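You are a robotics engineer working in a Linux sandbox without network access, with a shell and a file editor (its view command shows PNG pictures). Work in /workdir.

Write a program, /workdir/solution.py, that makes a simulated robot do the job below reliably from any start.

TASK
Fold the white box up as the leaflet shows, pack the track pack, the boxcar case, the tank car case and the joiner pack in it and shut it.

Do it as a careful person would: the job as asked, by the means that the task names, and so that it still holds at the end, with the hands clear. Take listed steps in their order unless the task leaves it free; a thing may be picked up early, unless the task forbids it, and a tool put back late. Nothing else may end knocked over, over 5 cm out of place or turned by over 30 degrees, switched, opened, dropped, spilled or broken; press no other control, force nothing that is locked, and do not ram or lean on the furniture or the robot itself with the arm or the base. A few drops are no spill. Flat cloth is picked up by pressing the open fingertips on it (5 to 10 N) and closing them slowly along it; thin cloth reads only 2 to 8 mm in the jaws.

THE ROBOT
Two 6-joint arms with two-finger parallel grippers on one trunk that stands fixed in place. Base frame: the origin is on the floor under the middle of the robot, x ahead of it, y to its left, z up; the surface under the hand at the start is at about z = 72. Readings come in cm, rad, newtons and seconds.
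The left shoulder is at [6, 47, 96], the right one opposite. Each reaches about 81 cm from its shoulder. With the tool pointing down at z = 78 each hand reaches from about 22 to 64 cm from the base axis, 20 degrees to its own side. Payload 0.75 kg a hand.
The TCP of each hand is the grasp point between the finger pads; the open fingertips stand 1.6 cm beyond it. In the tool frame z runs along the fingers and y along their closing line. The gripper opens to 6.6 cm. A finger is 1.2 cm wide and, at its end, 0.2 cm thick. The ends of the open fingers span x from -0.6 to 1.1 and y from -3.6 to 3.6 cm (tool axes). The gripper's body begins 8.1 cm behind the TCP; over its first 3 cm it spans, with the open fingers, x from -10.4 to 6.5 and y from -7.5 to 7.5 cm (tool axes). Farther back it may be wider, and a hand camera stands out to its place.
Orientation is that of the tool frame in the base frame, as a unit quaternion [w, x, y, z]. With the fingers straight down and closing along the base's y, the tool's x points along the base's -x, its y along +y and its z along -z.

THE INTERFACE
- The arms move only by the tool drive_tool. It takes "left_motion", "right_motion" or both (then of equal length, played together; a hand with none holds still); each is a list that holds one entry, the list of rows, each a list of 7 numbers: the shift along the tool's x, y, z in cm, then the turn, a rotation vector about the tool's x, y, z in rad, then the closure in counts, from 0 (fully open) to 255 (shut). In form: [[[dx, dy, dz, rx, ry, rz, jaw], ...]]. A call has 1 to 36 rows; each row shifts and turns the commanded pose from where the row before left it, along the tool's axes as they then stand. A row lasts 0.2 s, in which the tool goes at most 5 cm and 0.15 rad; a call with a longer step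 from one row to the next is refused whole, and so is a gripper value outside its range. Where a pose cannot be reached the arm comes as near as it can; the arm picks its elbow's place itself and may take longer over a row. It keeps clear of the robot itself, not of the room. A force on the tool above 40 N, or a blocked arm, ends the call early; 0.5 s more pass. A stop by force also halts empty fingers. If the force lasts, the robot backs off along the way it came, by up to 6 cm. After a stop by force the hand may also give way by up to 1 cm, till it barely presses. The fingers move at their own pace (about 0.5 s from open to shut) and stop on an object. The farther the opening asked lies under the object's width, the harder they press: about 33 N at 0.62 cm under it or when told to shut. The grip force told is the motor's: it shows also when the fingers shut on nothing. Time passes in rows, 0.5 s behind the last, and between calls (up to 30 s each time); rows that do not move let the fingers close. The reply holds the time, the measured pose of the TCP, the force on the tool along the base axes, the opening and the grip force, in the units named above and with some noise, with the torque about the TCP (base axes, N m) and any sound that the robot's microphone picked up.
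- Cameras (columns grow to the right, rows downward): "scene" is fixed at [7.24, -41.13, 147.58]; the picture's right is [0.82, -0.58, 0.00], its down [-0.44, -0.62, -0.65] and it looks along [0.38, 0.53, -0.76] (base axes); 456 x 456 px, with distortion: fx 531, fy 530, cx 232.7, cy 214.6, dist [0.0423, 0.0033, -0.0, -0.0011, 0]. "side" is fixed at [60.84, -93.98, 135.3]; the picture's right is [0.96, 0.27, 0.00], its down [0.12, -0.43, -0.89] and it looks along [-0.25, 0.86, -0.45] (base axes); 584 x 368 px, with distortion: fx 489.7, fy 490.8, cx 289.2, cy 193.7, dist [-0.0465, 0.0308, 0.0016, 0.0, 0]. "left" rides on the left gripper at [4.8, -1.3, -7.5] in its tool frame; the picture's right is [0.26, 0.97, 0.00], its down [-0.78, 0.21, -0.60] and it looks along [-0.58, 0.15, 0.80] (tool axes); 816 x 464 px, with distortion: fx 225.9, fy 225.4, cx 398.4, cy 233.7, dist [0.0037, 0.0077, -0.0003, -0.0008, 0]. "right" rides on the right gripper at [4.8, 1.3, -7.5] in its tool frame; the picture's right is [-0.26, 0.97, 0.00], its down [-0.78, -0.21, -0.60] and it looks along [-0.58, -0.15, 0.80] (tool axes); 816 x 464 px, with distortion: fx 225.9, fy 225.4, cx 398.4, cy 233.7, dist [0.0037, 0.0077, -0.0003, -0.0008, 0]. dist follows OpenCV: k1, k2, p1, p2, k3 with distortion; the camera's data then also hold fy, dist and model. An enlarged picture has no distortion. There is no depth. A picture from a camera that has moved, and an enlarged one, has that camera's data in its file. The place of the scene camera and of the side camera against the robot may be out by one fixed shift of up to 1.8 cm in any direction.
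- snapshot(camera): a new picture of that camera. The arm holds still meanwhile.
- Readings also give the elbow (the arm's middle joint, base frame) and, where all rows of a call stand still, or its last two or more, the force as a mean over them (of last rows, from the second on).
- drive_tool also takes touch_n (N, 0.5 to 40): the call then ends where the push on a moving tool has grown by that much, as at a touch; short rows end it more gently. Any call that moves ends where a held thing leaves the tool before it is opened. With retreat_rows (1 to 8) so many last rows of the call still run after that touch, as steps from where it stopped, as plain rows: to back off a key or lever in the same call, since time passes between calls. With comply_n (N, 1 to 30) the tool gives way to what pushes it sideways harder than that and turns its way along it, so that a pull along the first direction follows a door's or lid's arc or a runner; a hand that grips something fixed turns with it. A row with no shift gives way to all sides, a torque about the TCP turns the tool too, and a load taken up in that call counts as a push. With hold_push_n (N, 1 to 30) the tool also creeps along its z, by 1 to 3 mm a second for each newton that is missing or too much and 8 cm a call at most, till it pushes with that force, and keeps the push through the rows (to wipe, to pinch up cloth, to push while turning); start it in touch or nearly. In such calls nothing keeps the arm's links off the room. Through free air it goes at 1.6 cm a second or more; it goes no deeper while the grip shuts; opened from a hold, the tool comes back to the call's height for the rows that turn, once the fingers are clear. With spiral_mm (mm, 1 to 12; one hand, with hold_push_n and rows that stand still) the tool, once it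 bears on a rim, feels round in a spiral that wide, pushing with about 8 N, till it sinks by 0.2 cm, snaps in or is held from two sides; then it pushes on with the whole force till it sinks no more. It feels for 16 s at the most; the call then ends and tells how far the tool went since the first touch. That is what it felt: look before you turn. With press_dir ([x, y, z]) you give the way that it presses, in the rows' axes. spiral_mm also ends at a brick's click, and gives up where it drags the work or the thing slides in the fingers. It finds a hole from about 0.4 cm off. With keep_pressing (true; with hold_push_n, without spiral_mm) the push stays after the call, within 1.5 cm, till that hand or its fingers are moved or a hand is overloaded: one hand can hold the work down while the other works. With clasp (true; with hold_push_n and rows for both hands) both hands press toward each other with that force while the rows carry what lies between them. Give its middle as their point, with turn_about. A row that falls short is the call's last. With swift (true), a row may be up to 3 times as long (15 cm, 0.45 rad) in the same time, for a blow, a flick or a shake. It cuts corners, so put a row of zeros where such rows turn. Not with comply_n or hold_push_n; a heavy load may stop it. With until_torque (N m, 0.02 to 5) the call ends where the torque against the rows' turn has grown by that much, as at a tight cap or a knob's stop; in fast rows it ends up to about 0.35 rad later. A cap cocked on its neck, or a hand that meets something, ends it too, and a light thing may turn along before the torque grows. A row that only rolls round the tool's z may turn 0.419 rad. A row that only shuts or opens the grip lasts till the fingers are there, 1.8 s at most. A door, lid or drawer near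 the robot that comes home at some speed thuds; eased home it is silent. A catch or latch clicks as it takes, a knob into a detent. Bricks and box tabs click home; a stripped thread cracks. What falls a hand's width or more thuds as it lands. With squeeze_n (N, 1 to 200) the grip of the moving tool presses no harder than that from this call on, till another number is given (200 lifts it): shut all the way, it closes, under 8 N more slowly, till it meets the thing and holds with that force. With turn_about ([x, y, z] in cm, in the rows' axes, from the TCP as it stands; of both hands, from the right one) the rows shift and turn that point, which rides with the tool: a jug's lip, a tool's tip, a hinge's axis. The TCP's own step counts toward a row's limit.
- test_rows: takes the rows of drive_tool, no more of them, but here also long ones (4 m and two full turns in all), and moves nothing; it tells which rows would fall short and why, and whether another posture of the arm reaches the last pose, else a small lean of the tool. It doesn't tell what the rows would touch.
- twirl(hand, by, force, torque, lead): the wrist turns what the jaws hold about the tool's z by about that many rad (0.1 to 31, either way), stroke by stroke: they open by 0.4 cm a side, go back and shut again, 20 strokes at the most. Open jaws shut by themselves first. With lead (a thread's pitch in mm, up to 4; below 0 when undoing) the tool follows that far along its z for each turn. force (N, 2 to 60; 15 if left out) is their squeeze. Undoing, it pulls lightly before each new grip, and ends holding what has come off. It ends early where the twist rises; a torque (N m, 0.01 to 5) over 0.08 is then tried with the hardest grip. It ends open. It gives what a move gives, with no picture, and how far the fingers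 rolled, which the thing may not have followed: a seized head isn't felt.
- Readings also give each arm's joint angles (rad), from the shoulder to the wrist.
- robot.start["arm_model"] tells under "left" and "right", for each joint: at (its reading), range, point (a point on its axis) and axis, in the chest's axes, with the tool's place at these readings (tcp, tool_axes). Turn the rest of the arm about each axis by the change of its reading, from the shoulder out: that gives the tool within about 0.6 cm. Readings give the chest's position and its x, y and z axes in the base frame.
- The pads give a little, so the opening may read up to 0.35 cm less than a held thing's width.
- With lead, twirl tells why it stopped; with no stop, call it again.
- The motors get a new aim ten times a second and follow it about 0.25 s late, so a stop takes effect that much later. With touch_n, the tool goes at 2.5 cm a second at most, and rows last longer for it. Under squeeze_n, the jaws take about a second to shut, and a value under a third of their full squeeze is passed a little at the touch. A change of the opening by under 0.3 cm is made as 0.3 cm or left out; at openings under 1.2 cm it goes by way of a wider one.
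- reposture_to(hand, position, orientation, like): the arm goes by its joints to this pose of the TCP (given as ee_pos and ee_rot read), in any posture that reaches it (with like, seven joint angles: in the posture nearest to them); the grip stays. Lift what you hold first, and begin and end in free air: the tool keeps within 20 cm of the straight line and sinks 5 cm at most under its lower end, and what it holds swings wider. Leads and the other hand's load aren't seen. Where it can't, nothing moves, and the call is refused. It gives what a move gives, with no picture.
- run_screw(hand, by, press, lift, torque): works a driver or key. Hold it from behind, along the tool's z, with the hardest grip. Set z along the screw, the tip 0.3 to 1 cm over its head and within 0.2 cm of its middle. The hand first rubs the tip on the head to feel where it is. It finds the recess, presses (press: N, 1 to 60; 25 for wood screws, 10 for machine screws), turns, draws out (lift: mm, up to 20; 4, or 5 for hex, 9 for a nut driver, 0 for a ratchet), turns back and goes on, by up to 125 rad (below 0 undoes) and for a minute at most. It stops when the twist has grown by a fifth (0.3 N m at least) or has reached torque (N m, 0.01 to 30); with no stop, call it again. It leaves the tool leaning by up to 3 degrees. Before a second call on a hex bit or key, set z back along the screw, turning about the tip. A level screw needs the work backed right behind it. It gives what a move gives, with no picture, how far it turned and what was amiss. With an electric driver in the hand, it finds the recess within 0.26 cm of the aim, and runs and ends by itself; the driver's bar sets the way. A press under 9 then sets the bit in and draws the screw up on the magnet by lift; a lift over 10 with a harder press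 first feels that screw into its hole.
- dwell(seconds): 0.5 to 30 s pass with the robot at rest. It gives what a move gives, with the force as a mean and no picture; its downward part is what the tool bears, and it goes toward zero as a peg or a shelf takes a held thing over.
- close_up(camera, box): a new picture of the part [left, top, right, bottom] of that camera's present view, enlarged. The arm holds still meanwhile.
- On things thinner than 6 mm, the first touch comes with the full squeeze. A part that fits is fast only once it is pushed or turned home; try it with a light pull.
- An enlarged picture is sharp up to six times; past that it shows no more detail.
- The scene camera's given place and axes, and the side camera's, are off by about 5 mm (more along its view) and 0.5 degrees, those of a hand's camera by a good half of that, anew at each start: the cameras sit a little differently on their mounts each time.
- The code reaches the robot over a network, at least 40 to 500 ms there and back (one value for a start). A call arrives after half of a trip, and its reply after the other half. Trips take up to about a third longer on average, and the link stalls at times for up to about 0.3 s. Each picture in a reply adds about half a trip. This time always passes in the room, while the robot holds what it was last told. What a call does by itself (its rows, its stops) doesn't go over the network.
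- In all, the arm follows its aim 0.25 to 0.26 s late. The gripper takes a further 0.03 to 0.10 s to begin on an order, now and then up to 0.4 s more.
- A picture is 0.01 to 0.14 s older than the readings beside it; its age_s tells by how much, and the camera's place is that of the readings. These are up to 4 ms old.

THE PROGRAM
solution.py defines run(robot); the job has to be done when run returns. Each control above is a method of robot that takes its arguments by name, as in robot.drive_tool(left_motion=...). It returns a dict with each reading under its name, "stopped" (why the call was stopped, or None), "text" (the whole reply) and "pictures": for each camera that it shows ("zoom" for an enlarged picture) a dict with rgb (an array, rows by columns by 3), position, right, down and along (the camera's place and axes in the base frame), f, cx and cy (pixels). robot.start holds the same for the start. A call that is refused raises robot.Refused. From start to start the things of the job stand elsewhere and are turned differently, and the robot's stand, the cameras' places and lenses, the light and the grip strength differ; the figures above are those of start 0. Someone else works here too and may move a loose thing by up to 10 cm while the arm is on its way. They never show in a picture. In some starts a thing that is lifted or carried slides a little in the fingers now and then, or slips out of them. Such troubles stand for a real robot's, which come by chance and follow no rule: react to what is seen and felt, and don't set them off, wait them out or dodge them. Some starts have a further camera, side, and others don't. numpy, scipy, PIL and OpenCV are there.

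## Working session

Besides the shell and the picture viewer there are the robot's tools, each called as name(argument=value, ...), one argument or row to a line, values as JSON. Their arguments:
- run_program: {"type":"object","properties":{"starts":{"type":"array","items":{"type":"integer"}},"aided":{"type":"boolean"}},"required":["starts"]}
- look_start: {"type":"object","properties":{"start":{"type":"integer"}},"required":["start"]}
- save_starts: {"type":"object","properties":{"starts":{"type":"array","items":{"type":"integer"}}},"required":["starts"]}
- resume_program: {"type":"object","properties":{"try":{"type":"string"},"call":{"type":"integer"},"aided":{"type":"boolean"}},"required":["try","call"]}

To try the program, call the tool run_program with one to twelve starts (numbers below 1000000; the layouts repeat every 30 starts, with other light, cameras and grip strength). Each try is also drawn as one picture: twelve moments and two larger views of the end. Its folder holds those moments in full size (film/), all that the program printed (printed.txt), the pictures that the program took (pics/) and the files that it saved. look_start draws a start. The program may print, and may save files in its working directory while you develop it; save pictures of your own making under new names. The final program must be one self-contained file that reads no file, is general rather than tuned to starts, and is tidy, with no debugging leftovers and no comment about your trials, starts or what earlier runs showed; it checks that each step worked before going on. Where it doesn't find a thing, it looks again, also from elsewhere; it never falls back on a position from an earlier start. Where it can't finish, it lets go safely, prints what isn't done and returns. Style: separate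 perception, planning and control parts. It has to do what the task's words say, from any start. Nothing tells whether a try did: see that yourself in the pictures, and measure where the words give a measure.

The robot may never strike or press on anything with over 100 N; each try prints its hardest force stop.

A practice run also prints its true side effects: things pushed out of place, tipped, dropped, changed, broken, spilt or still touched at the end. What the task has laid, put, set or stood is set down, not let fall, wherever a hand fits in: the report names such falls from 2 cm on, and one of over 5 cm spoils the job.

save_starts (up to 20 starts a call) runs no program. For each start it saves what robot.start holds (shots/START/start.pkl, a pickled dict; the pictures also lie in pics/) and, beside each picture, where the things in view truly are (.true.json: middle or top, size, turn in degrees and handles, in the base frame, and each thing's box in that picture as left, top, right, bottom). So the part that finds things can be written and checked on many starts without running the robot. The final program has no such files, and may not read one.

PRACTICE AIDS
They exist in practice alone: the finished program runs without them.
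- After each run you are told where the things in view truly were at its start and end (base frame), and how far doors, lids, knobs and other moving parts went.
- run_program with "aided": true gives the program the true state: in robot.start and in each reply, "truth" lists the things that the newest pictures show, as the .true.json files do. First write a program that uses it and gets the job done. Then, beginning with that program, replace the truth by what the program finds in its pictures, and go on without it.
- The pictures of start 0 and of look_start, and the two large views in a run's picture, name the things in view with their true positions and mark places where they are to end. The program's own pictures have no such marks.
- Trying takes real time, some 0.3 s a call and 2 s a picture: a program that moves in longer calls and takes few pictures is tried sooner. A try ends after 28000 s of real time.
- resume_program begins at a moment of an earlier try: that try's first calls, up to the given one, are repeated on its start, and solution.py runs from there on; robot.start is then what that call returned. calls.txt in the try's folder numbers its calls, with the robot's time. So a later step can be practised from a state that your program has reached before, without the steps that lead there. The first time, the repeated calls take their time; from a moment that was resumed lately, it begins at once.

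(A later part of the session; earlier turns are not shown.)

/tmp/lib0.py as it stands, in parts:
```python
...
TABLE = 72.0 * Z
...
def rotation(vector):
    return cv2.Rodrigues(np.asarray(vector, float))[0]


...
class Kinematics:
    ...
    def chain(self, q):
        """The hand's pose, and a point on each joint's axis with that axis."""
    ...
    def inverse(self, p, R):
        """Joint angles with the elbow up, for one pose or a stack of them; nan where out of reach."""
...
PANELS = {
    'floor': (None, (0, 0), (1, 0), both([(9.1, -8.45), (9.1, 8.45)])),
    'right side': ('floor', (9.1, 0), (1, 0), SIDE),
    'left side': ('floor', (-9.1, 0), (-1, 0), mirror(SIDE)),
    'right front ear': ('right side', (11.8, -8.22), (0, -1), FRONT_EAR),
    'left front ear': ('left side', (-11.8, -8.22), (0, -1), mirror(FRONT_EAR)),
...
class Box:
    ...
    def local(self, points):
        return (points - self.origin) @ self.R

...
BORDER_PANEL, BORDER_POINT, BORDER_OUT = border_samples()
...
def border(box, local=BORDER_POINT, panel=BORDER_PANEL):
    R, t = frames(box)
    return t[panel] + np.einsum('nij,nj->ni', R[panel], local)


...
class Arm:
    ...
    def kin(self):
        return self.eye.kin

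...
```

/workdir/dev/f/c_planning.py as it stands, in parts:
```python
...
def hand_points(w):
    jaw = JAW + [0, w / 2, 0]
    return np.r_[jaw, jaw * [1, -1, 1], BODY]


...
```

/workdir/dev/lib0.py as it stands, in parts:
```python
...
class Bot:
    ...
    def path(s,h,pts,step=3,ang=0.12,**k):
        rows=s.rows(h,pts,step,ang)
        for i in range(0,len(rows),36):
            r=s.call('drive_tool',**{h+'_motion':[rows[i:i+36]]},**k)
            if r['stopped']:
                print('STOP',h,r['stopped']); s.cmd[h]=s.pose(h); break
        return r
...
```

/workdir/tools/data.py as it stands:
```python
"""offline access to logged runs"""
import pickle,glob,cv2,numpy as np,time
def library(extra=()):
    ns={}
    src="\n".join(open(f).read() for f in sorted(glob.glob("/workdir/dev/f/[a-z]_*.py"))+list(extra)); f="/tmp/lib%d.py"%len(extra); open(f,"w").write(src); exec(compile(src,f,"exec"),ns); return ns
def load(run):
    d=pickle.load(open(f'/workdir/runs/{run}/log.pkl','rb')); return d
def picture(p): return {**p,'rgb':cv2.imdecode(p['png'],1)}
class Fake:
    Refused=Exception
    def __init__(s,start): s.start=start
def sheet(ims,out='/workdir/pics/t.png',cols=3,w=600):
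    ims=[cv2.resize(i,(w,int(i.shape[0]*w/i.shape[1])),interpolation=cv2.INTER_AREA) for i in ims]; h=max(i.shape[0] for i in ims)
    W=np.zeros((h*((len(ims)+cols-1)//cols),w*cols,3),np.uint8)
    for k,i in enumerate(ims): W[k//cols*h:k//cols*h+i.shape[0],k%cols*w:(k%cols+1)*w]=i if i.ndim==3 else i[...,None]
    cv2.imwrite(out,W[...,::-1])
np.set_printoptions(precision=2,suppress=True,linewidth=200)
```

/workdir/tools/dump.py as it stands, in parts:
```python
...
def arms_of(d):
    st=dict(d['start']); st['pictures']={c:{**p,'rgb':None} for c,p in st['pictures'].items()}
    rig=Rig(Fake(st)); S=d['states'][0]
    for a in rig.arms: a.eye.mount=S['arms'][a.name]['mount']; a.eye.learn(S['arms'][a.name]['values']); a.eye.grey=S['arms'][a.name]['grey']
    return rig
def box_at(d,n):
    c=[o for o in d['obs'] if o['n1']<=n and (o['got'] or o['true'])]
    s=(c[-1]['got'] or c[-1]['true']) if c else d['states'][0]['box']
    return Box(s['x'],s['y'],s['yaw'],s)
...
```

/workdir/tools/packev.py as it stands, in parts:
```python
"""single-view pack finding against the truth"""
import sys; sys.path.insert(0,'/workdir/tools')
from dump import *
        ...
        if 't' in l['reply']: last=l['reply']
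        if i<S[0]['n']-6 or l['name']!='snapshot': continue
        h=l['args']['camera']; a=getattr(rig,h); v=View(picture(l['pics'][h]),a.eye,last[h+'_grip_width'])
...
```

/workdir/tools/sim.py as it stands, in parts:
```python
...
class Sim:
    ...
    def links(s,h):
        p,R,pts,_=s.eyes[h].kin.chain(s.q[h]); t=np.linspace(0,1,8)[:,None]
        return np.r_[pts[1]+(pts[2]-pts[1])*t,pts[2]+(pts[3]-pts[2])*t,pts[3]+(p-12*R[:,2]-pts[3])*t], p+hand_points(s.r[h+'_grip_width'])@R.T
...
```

View /workdir/runs/064_start38/film.png

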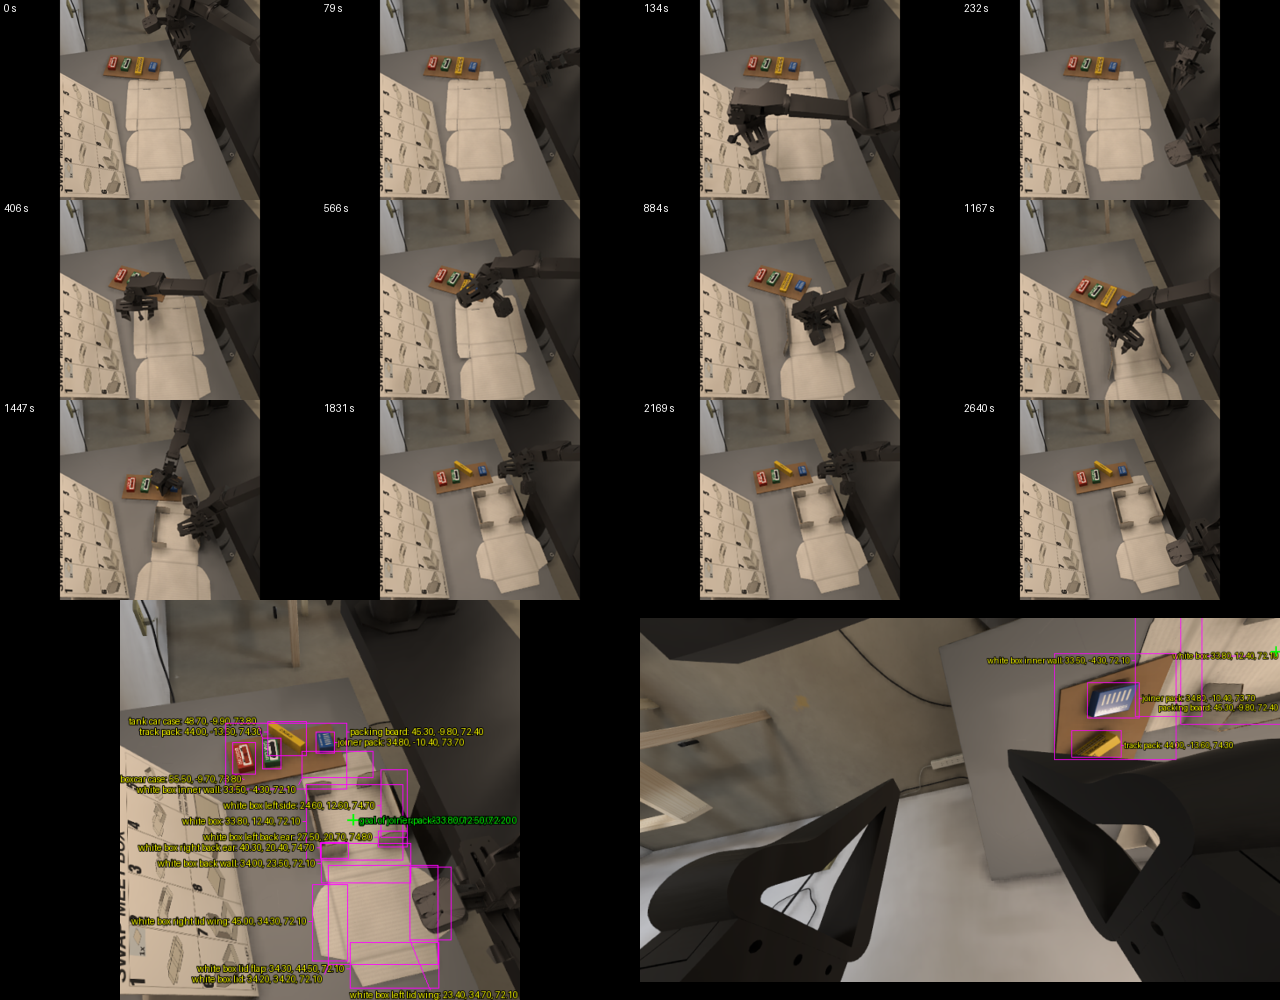

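```bash
cd /workdir && python3 tools/dump.py 064_start46 936 957 | cut -c1-150; python3 tools/dump.py 064_start59 916 931 | cut -c1-150; grep -c "looked again" runs/06[34]*/diag.txt | tr '\n' ' '; grep -c " obs " runs/06[34]*/diag.txt | tr '\n' ' '
```

```text
064_start46 box [40.64 13.65 17.29]
937 l r3 [ -4.04 -19.6    4.82] lean -5 -30 F [ 2. -2.  2.] w 5.99 0.0   
938 l r1 [ -4.41 -19.36   4.09] lean -6 -29 F [ 1. -2.  2.] w 5.99 0.0   
939 l r1 [ -4.45 -19.24   3.83] lean -6 -29 F [ 2. -2.  3.] w 5.99 0.0   
940 l r4 [ -4.4  -19.34   1.65] lean -6 -29 F [-3.  7.  4.] w 5.99 0.0   
941 l r1 [ -4.1  -19.11   1.5 ] lean -6 -29 F [  5. -12.  -3.] w 5.99 0.1   
942 l r1 [ -4.28 -18.76   1.14] lean -6 -28 F [  6. -10.  -5.] w 5.99 0.1   
943 l r4 [ -4.46 -19.16   1.33] lean -7 -29 F [-2.  5.  2.] w 3.7 22.1 22  
944 l r2 [ -4.56 -18.85   2.18] lean -7 -28 F [  6. -15.  -6.] w 3.7 21.8   
945 l r36 [-0.34 -4.1  11.85] lean -1 -30 F [ 4. -8. -4.] w 3.7 22.0   
946 l r4 [-0.23 -2.42 11.67] lean -0 -30 F [ 6. -8. -3.] w 3.7 22.4   
947 l r3 [-0.12 -2.29  7.11] lean 0 -30 F [ 0. -1.  4.] w 3.7 22.0   
948 l r1 [-0.24 -2.35  6.73] lean -0 -30 F [-5.  6.  3.] w 3.7 22.2   
949 l r1 [-0.14 -2.48  6.79] lean 0 -30 F [-1.  1. -5.] w 3.7 22.3   
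950 l r6 [ 0.02 -2.78  1.94] lean 1 -30 F [-4.  7. 10.] w 3.7 22.4   
951 l r1 [ 0.03 -2.83  1.93] lean 0 -31 F [-4.  4. 10.] w 3.7 22.0   
952 l r1 [ 0.05 -2.81  1.92] lean 0 -31 F [ 2. -5. 10.] w 3.7 22.2   
953 l r3 [ 0.09 -3.03  1.53] lean 0 -31 F [-4.  3. 16.] w 3.7 21.8   
954 l r4 [ 0.13 -2.71  0.8 ] lean 0 -30 F [-2.  0.  8.] w 4.47 0.4   
955 l r7 [-0.16 -0.65  8.65] lean -1 -29 F [-0. -0. -6.] w 4.46 0.0   
957 l r21 [ 0.91 18.84 30.47] lean 1 -0 F [-0. -1. -4.] w 6.56 0.1   
064_start59 box [ 26.75  15.03 -39.54]
917 l r3 [23.29 -6.5   4.65] lean 9 -29 F [-4.  1.  2.] w 5.39 0.1   
918 l r1 [22.92 -6.62  3.48] lean 8 -29 F [-15.   1.   3.] w 5.39 0.1   
919 l r1 [23.02 -6.69  3.74] lean 8 -30 F [-13.   2.   2.] w 5.39 0.0   
920 l r4 [23.17 -6.7   1.69] lean 8 -30 F [-14.   2.   4.] w 5.39 0.1   
921 l r4 [23.27 -6.63  1.46] lean 8 -30 F [-14.   2.   5.] w 3.26 20.7 22  
922 l r2 [22.88 -6.54  2.13] lean 8 -30 F [16. -3. -7.] w 3.26 20.4   
923 l r36 [ 9.24 -2.67 12.66] lean 3 -31 F [11. -1. -4.] w 3.26 20.6   
924 l r23 [-4.44 -0.22 11.82] lean 0 -31 F [ 6. -2. -4.] w 3.26 20.9   
925 l r3 [-4.49 -0.11  6.7 ] lean 0 -30 F [ 2. -1.  3.] w 3.26 20.9   
926 l r1 [-5.   -0.07  6.65] lean -0 -30 F [ 6. -3. -6.] w 3.23 21.4   
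927 l r1 [-5.06  0.03  6.96] lean -0 -30 F [ 5.  0. -6.] w 3.23 20.8   
928 l r6 [-4.41 -0.33  2.73] lean 1 -31 F [-11.   5.  30.] w 3.12 17.4   
929 l r1 [-4.32 -0.39  2.73] lean 1 -31 F [1. 1. 1.] w 3.12 17.5  stopped in row 1 (left hand): the force on the tool passed its limit at 42 N (the re
930 l r7 [-4.15  3.16  9.14] lean 2 -31 F [-0. -0. -5.] w 4.11 0.2   
931 l r0 [-4.48  3.1   9.66] lean 1 -31 F [ 1.  1. -5.] w 4.11 0.0   
931 r r0 [ 34.39 -37.83  25.38] lean 0 1 F [ 1.  1. -0.] w 6.58 0.0   
runs/063_start0/diag.txt:7 runs/063_start13/diag.txt:11 runs/063_start15/diag.txt:10 runs/063_start18/diag.txt:16 runs/063_start20/diag.txt:10 runs/063_start24/diag.txt:18 runs/063_start7/diag.txt:1 runs/063_start9/diag.txt:8 runs/064_start32/diag.txt:11 runs/064_start37/diag.txt:6 runs/064_start38/diag.txt:13 runs/064_start46/diag.txt:10 runs/064_start51/diag.txt:9 runs/064_start59/diag.txt:11 runs/063_start0/diag.txt:51 runs/063_start13/diag.txt:52 runs/063_start15/diag.txt:49 runs/063_start18/diag.txt:60 runs/063_start20/diag.txt:51 runs/063_start24/diag.txt:70 runs/063_start7/diag.txt:16 runs/063_start9/diag.txt:50 runs/064_start32/diag.txt:55 runs/064_start37/diag.txt:49 runs/064_start38/diag.txt:42 runs/064_start46/diag.txt:68 runs/064_start51/diag.txt:55 runs/064_start59/diag.txt:66 
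```

```bash
cd /workdir && cat > tools/shots.py <<'EOF'
"""shots.py run n1 n2 ... : the snapshots nearest after these calls"""
import sys; sys.path.insert(0,'/workdir/tools')
from data import *
ims=[]; d=None
for a in sys.argv[1:]:
    if not a.isdigit(): d=load(a); continue
    i=next(i for i in range(int(a)-1,len(d['log'])) if d['log'][i]['name']=='snapshot')
    im=picture(list(d['log'][i]['pics'].values())[0])['rgb'].copy(); cv2.putText(im,str(i+1),(10,30),0,1,(0,255,0),2); ims.append(im)
sheet(ims,cols=3,w=560)
EOF
python3 tools/shots.py 064_start46 936 950 957 960 064_start59 876 880 930 936 975
```

```text
(no output)
```

View /workdir/pics/t.png

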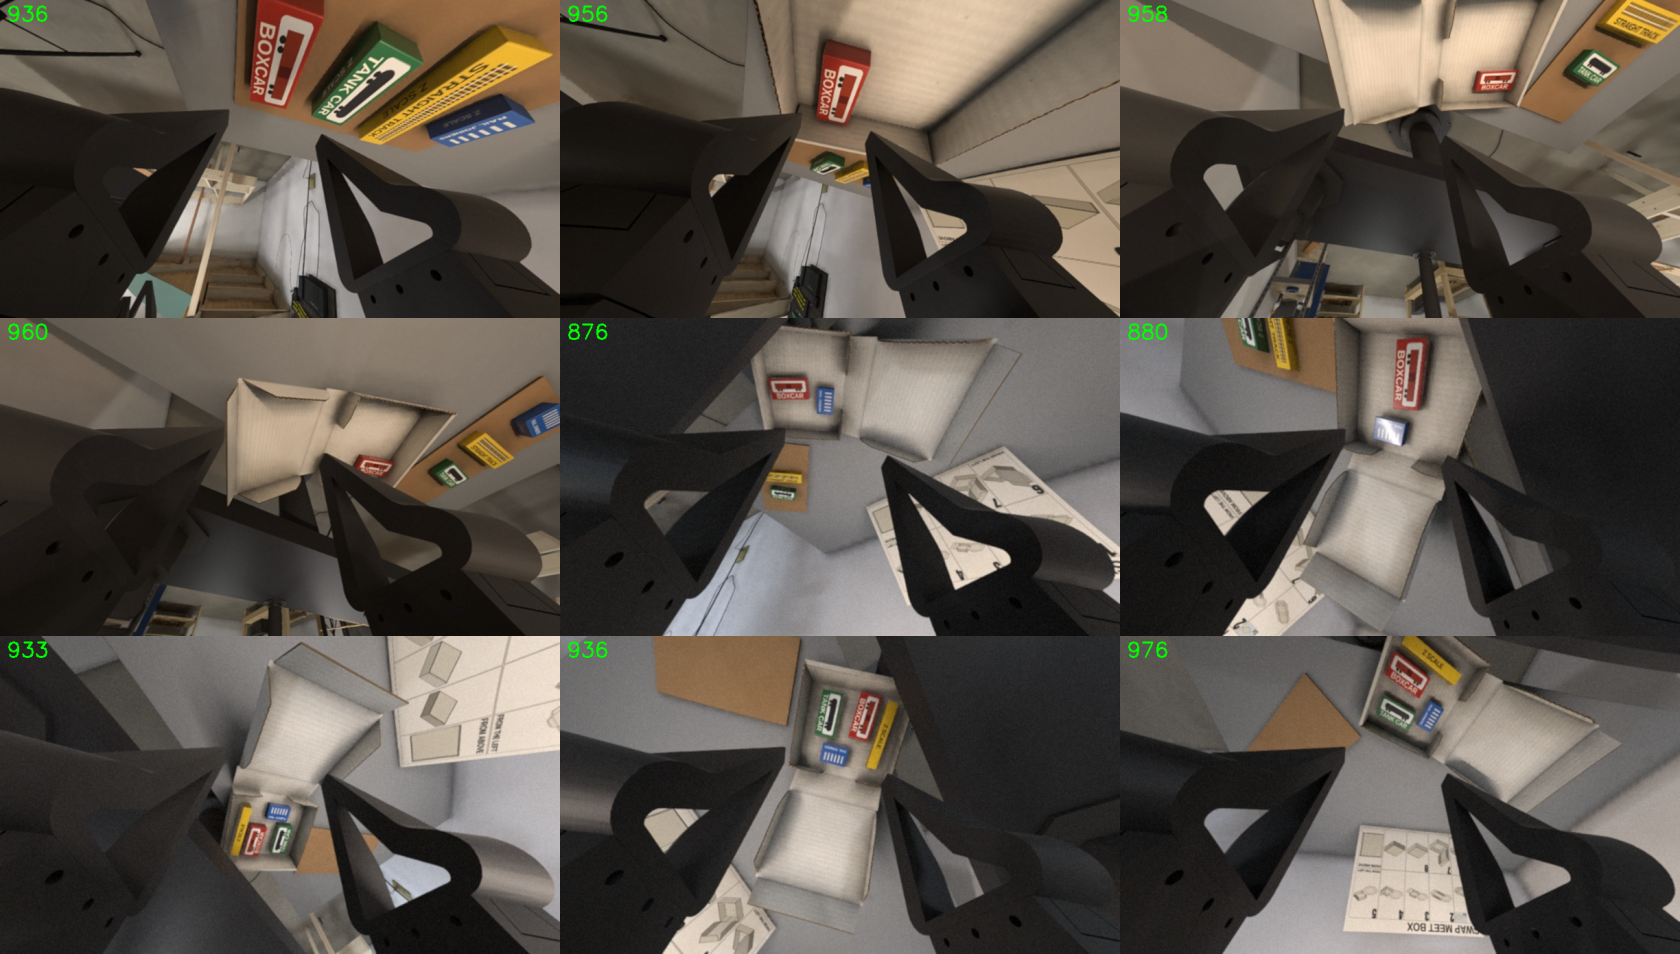

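```bash
cd /workdir && python3 - <<'EOF'
import sys; sys.path.insert(0,'/workdir/tools')
from dump import *
d=load('064_start46')
for i in range(922,958):
    l=d['log'][i]; T={t['name']:t for t in l['reply'].get('truth') or []}; b=T.get('white box')
    print(i+1,l['name'],[k for k in l['args'] if 'motion' in k] or l['args'].get('camera'),b and (b['centre'],b['yaw']),end=' | ' )
print()
# rows of the travel to the hover
rig=arms_of(d); box=box_at(d,930)
def trace(n,h):
    prev=[l['reply'] for l in d['log'][:n-1] if 't' in l['reply']][-1]; a=getattr(rig,h)
    p=np.array(prev[h+'_ee_pos']); R=Rotation.from_quat(np.roll(prev[h+'_ee_rot'],-1)).as_matrix(); B=border(box)
    for k,row in enumerate(d['log'][n-1]['args'][h+'_motion'][0]):
        p=p+R@row[:3]; R=R@rotation(row[3:6]); q=a.nominal.inverse(p-TABLE+1.6*R[:,2],R); P,Q,pts,_=a.kin.chain(q); H=P+hand_points(5)@Q.T
        t=np.linspace(0,1,12)[:,None]; links=np.r_[pts[2]+(pts[3]-pts[2])*t,pts[3]+(P-12*Q[:,2]-pts[3])*t]
        D=np.linalg.norm(H[:,None]-B,axis=2)
        if k%2==0: print(n,k,box.local(P).round(1),'hand %.1f'%D.min(),hand_points(5)[D.min(1).argmin()],list(PANELS)[BORDER_PANEL[D.min(0).argmin()]],'links %.1f'%np.linalg.norm(links[:,None]-B,axis=2).min())
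for n in 935,940,944,945:
    if 'left_motion' in d['log'][n-1]['args']: trace(n,'left')
EOF
```

```text
923 drive_tool ['left_motion'] ([39.6, 14.2, 72.1], 17.0) | 924 snapshot left ([39.6, 14.2, 72.1], 17.0) | 925 drive_tool ['left_motion'] ([39.7, 14.4, 72.1], 18.0) | 926 snapshot left ([39.7, 14.4, 72.1], 18.0) | 927 drive_tool ['left_motion'] ([40.0, 15.1, 72.1], 22.0) | 928 drive_tool ['right_motion'] ([40.1, 15.5, 72.1], 24.0) | 929 snapshot right ([40.1, 15.5, 72.1], 24.0) | 930 drive_tool ['right_motion'] ([40.1, 15.7, 72.1], 25.0) | 931 snapshot right ([40.1, 15.7, 72.1], 25.0) | 932 drive_tool ['right_motion'] ([40.6, 17.7, 72.1], 35.0) | 933 drive_tool ['right_motion'] ([40.6, 17.8, 72.1], 35.0) | 934 drive_tool ['left_motion'] ([40.7, 18.2, 72.1], 37.0) | 935 drive_tool ['left_motion'] ([40.7, 18.5, 72.1], 39.0) | 936 snapshot left ([40.7, 18.5, 72.1], 39.0) | 937 drive_tool ['left_motion'] ([40.7, 18.6, 72.1], 39.0) | 938 drive_tool ['left_motion'] ([40.7, 18.6, 72.1], 39.0) | 939 drive_tool ['left_motion'] ([40.7, 18.7, 72.1], 40.0) | 940 drive_tool ['left_motion'] ([40.8, 18.7, 72.1], 40.0) | 941 drive_tool ['left_motion'] ([40.8, 18.8, 72.1], 40.0) | 942 drive_tool ['left_motion'] ([40.8, 18.8, 72.1], 41.0) | 943 drive_tool ['left_motion'] ([40.8, 19.0, 72.1], 41.0) | 944 drive_tool ['left_motion'] ([40.8, 19.0, 72.1], 42.0) | 945 drive_tool ['left_motion'] ([40.8, 19.4, 72.1], 44.0) | 946 drive_tool ['left_motion'] ([40.8, 19.5, 72.1], 44.0) | 947 drive_tool ['left_motion'] ([40.8, 19.6, 72.1], 44.0) | 948 drive_tool ['left_motion'] ([40.8, 19.6, 72.1], 44.0) | 949 drive_tool ['left_motion'] ([40.8, 19.7, 72.1], 45.0) | 950 drive_tool ['left_motion'] ([43.9, 16.0, 72.1], 23.0) | 951 drive_tool ['left_motion'] ([43.9, 16.0, 72.1], 23.0) | 952 drive_tool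 ['left_motion'] ([43.9, 16.0, 72.1], 23.0) | 953 drive_tool ['left_motion'] ([43.9, 16.0, 72.1], 23.0) | 954 drive_tool ['left_motion'] ([43.4, 15.8, 72.1], 22.0) | 955 drive_tool ['left_motion'] ([43.3, 16.0, 72.1], 22.0) | 956 snapshot left ([43.3, 16.0, 72.1], 22.0) | 957 drive_tool ['left_motion'] ([43.3, 16.0, 72.1], 22.0) | 958 snapshot left ([43.3, 16.0, 72.1], 22.0) | 
935 0 [ 7.  -3.8 18.2] hand 12.3 [0.9 2.7 0. ] right side links 24.1
935 2 [ 6.2 -6.1 17.2] hand 11.3 [0.9 2.7 0. ] right side links 23.1
935 4 [ 5.2 -8.3 16.1] hand 10.3 [0.9 2.7 0. ] right side links 22.1
935 6 [  4.1 -10.4  15. ] hand 9.3 [0.9 2.7 0. ] wall top links 20.8
935 8 [  2.9 -12.4  13.9] hand 8.8 [0.9 2.7 0. ] wall top links 19.4
935 10 [  1.5 -14.4  12.7] hand 8.7 [ 0.9 -2.7  0. ] wall top links 18.1
935 12 [ -0.  -16.3  11.5] hand 8.9 [ 0.9 -2.7  0. ] wall top links 16.9
935 14 [ -1.6 -18.   10.2] hand 9.2 [ 1.7 -3.7 -3.5] front wall links 15.9
935 16 [ -3.4 -19.7   8.9] hand 8.7 [ 6.5 -2.  -9.7] front wall links 15.0
935 18 [ -4.3 -20.4   8.2] hand 8.1 [ 6.5 -2.  -9.7] front wall links 14.6
935 20 [ -4.3 -20.4   8.2] hand 8.1 [ 6.5 -2.  -9.7] front wall links 14.6
940 0 [ -4.4 -19.4   3.3] hand 3.1 [ 6.5 -2.  -9.7] front wall links 9.9
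940 2 [ -4.2 -19.6   2.1] hand 1.9 [ 6.5 -2.  -9.7] front wall links 8.9
944 0 [ -4.4 -19.3   3.8] hand 3.6 [ 6.5 -2.  -9.7] front wall links 10.2
945 0 [ -4.6 -18.9   4.5] hand 4.5 [ 6.5 -2.  -9.7] wall top links 10.9
945 2 [ -4.5 -19.3   9.8] hand 9.7 [ 6.5 -2.  -9.7] front wall links 15.8
945 4 [ -3.9 -18.6  11.7] hand 10.8 [ 1.7 -3.7 -3.5] wall top links 17.5
945 6 [ -3.5 -17.9  11.8] hand 10.2 [ 0.9 -2.7  0. ] front wall links 17.3
945 8 [ -3.1 -17.1  11.8] hand 9.7 [ 0.9 -2.7  0. ] wall top links 17.2
945 10 [ -2.7 -16.3  11.8] hand 9.1 [ 0.9 -2.7  0. ] front wall links 17.0
945 12 [ -2.4 -15.4  11.8] hand 8.5 [ 0.9 -2.7  0. ] wall top links 17.0
945 14 [ -2.  -14.6  11.8] hand 8.0 [ 0.9 -2.7  0. ] front wall links 16.9
945 16 [ -1.7 -13.7  11.8] hand 7.4 [ 0.9 -2.7  0. ] wall top links 16.9
945 18 [ -1.4 -12.7  11.8] hand 6.9 [ 0.9 -2.7  0. ] front wall links 16.9
945 20 [ -1.1 -11.8  11.8] hand 6.5 [ 0.9 -2.7  0. ] wall top links 17.0
945 22 [ -0.9 -10.8  11.8] hand 6.2 [ 0.9 -2.7  0. ] front wall links 17.1
945 24 [-0.7 -9.8 11.7] hand 6.0 [ 0.9 -2.7  0. ] front wall links 17.3
945 26 [-0.5 -8.8 11.7] hand 5.9 [0.9 2.7 0. ] front wall links 17.5
945 28 [-0.3 -7.7 11.6] hand 5.9 [0.9 2.7 0. ] inner wall links 17.8
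945 30 [-0.1 -6.6 11.5] hand 6.1 [0.9 2.7 0. ] wall top links 18.1
945 32 [-0.  -5.5 11.4] hand 6.5 [0.9 2.7 0. ] wall top links 18.5
945 34 [ 0.1 -4.4 11.3] hand 7.0 [-0.2  2.7  0. ] inner wall links 18.6
```

```bash
cd /workdir; wc -l dev/f/*.py; ls runs | tail -20
```

```text
   221 dev/f/a_geometry.py
   541 dev/f/b_perception.py
   609 dev/f/c_planning.py
   212 dev/f/d_control.py
   647 dev/f/e_job.py
  2230 total
061_start6
061_start8
062_start0
062_start15
062_start20
062_start6
063_start0
063_start13
063_start15
063_start18
063_start20
063_start24
063_start7
063_start9
064_start32
064_start37
064_start38
064_start46
064_start51
064_start59
```

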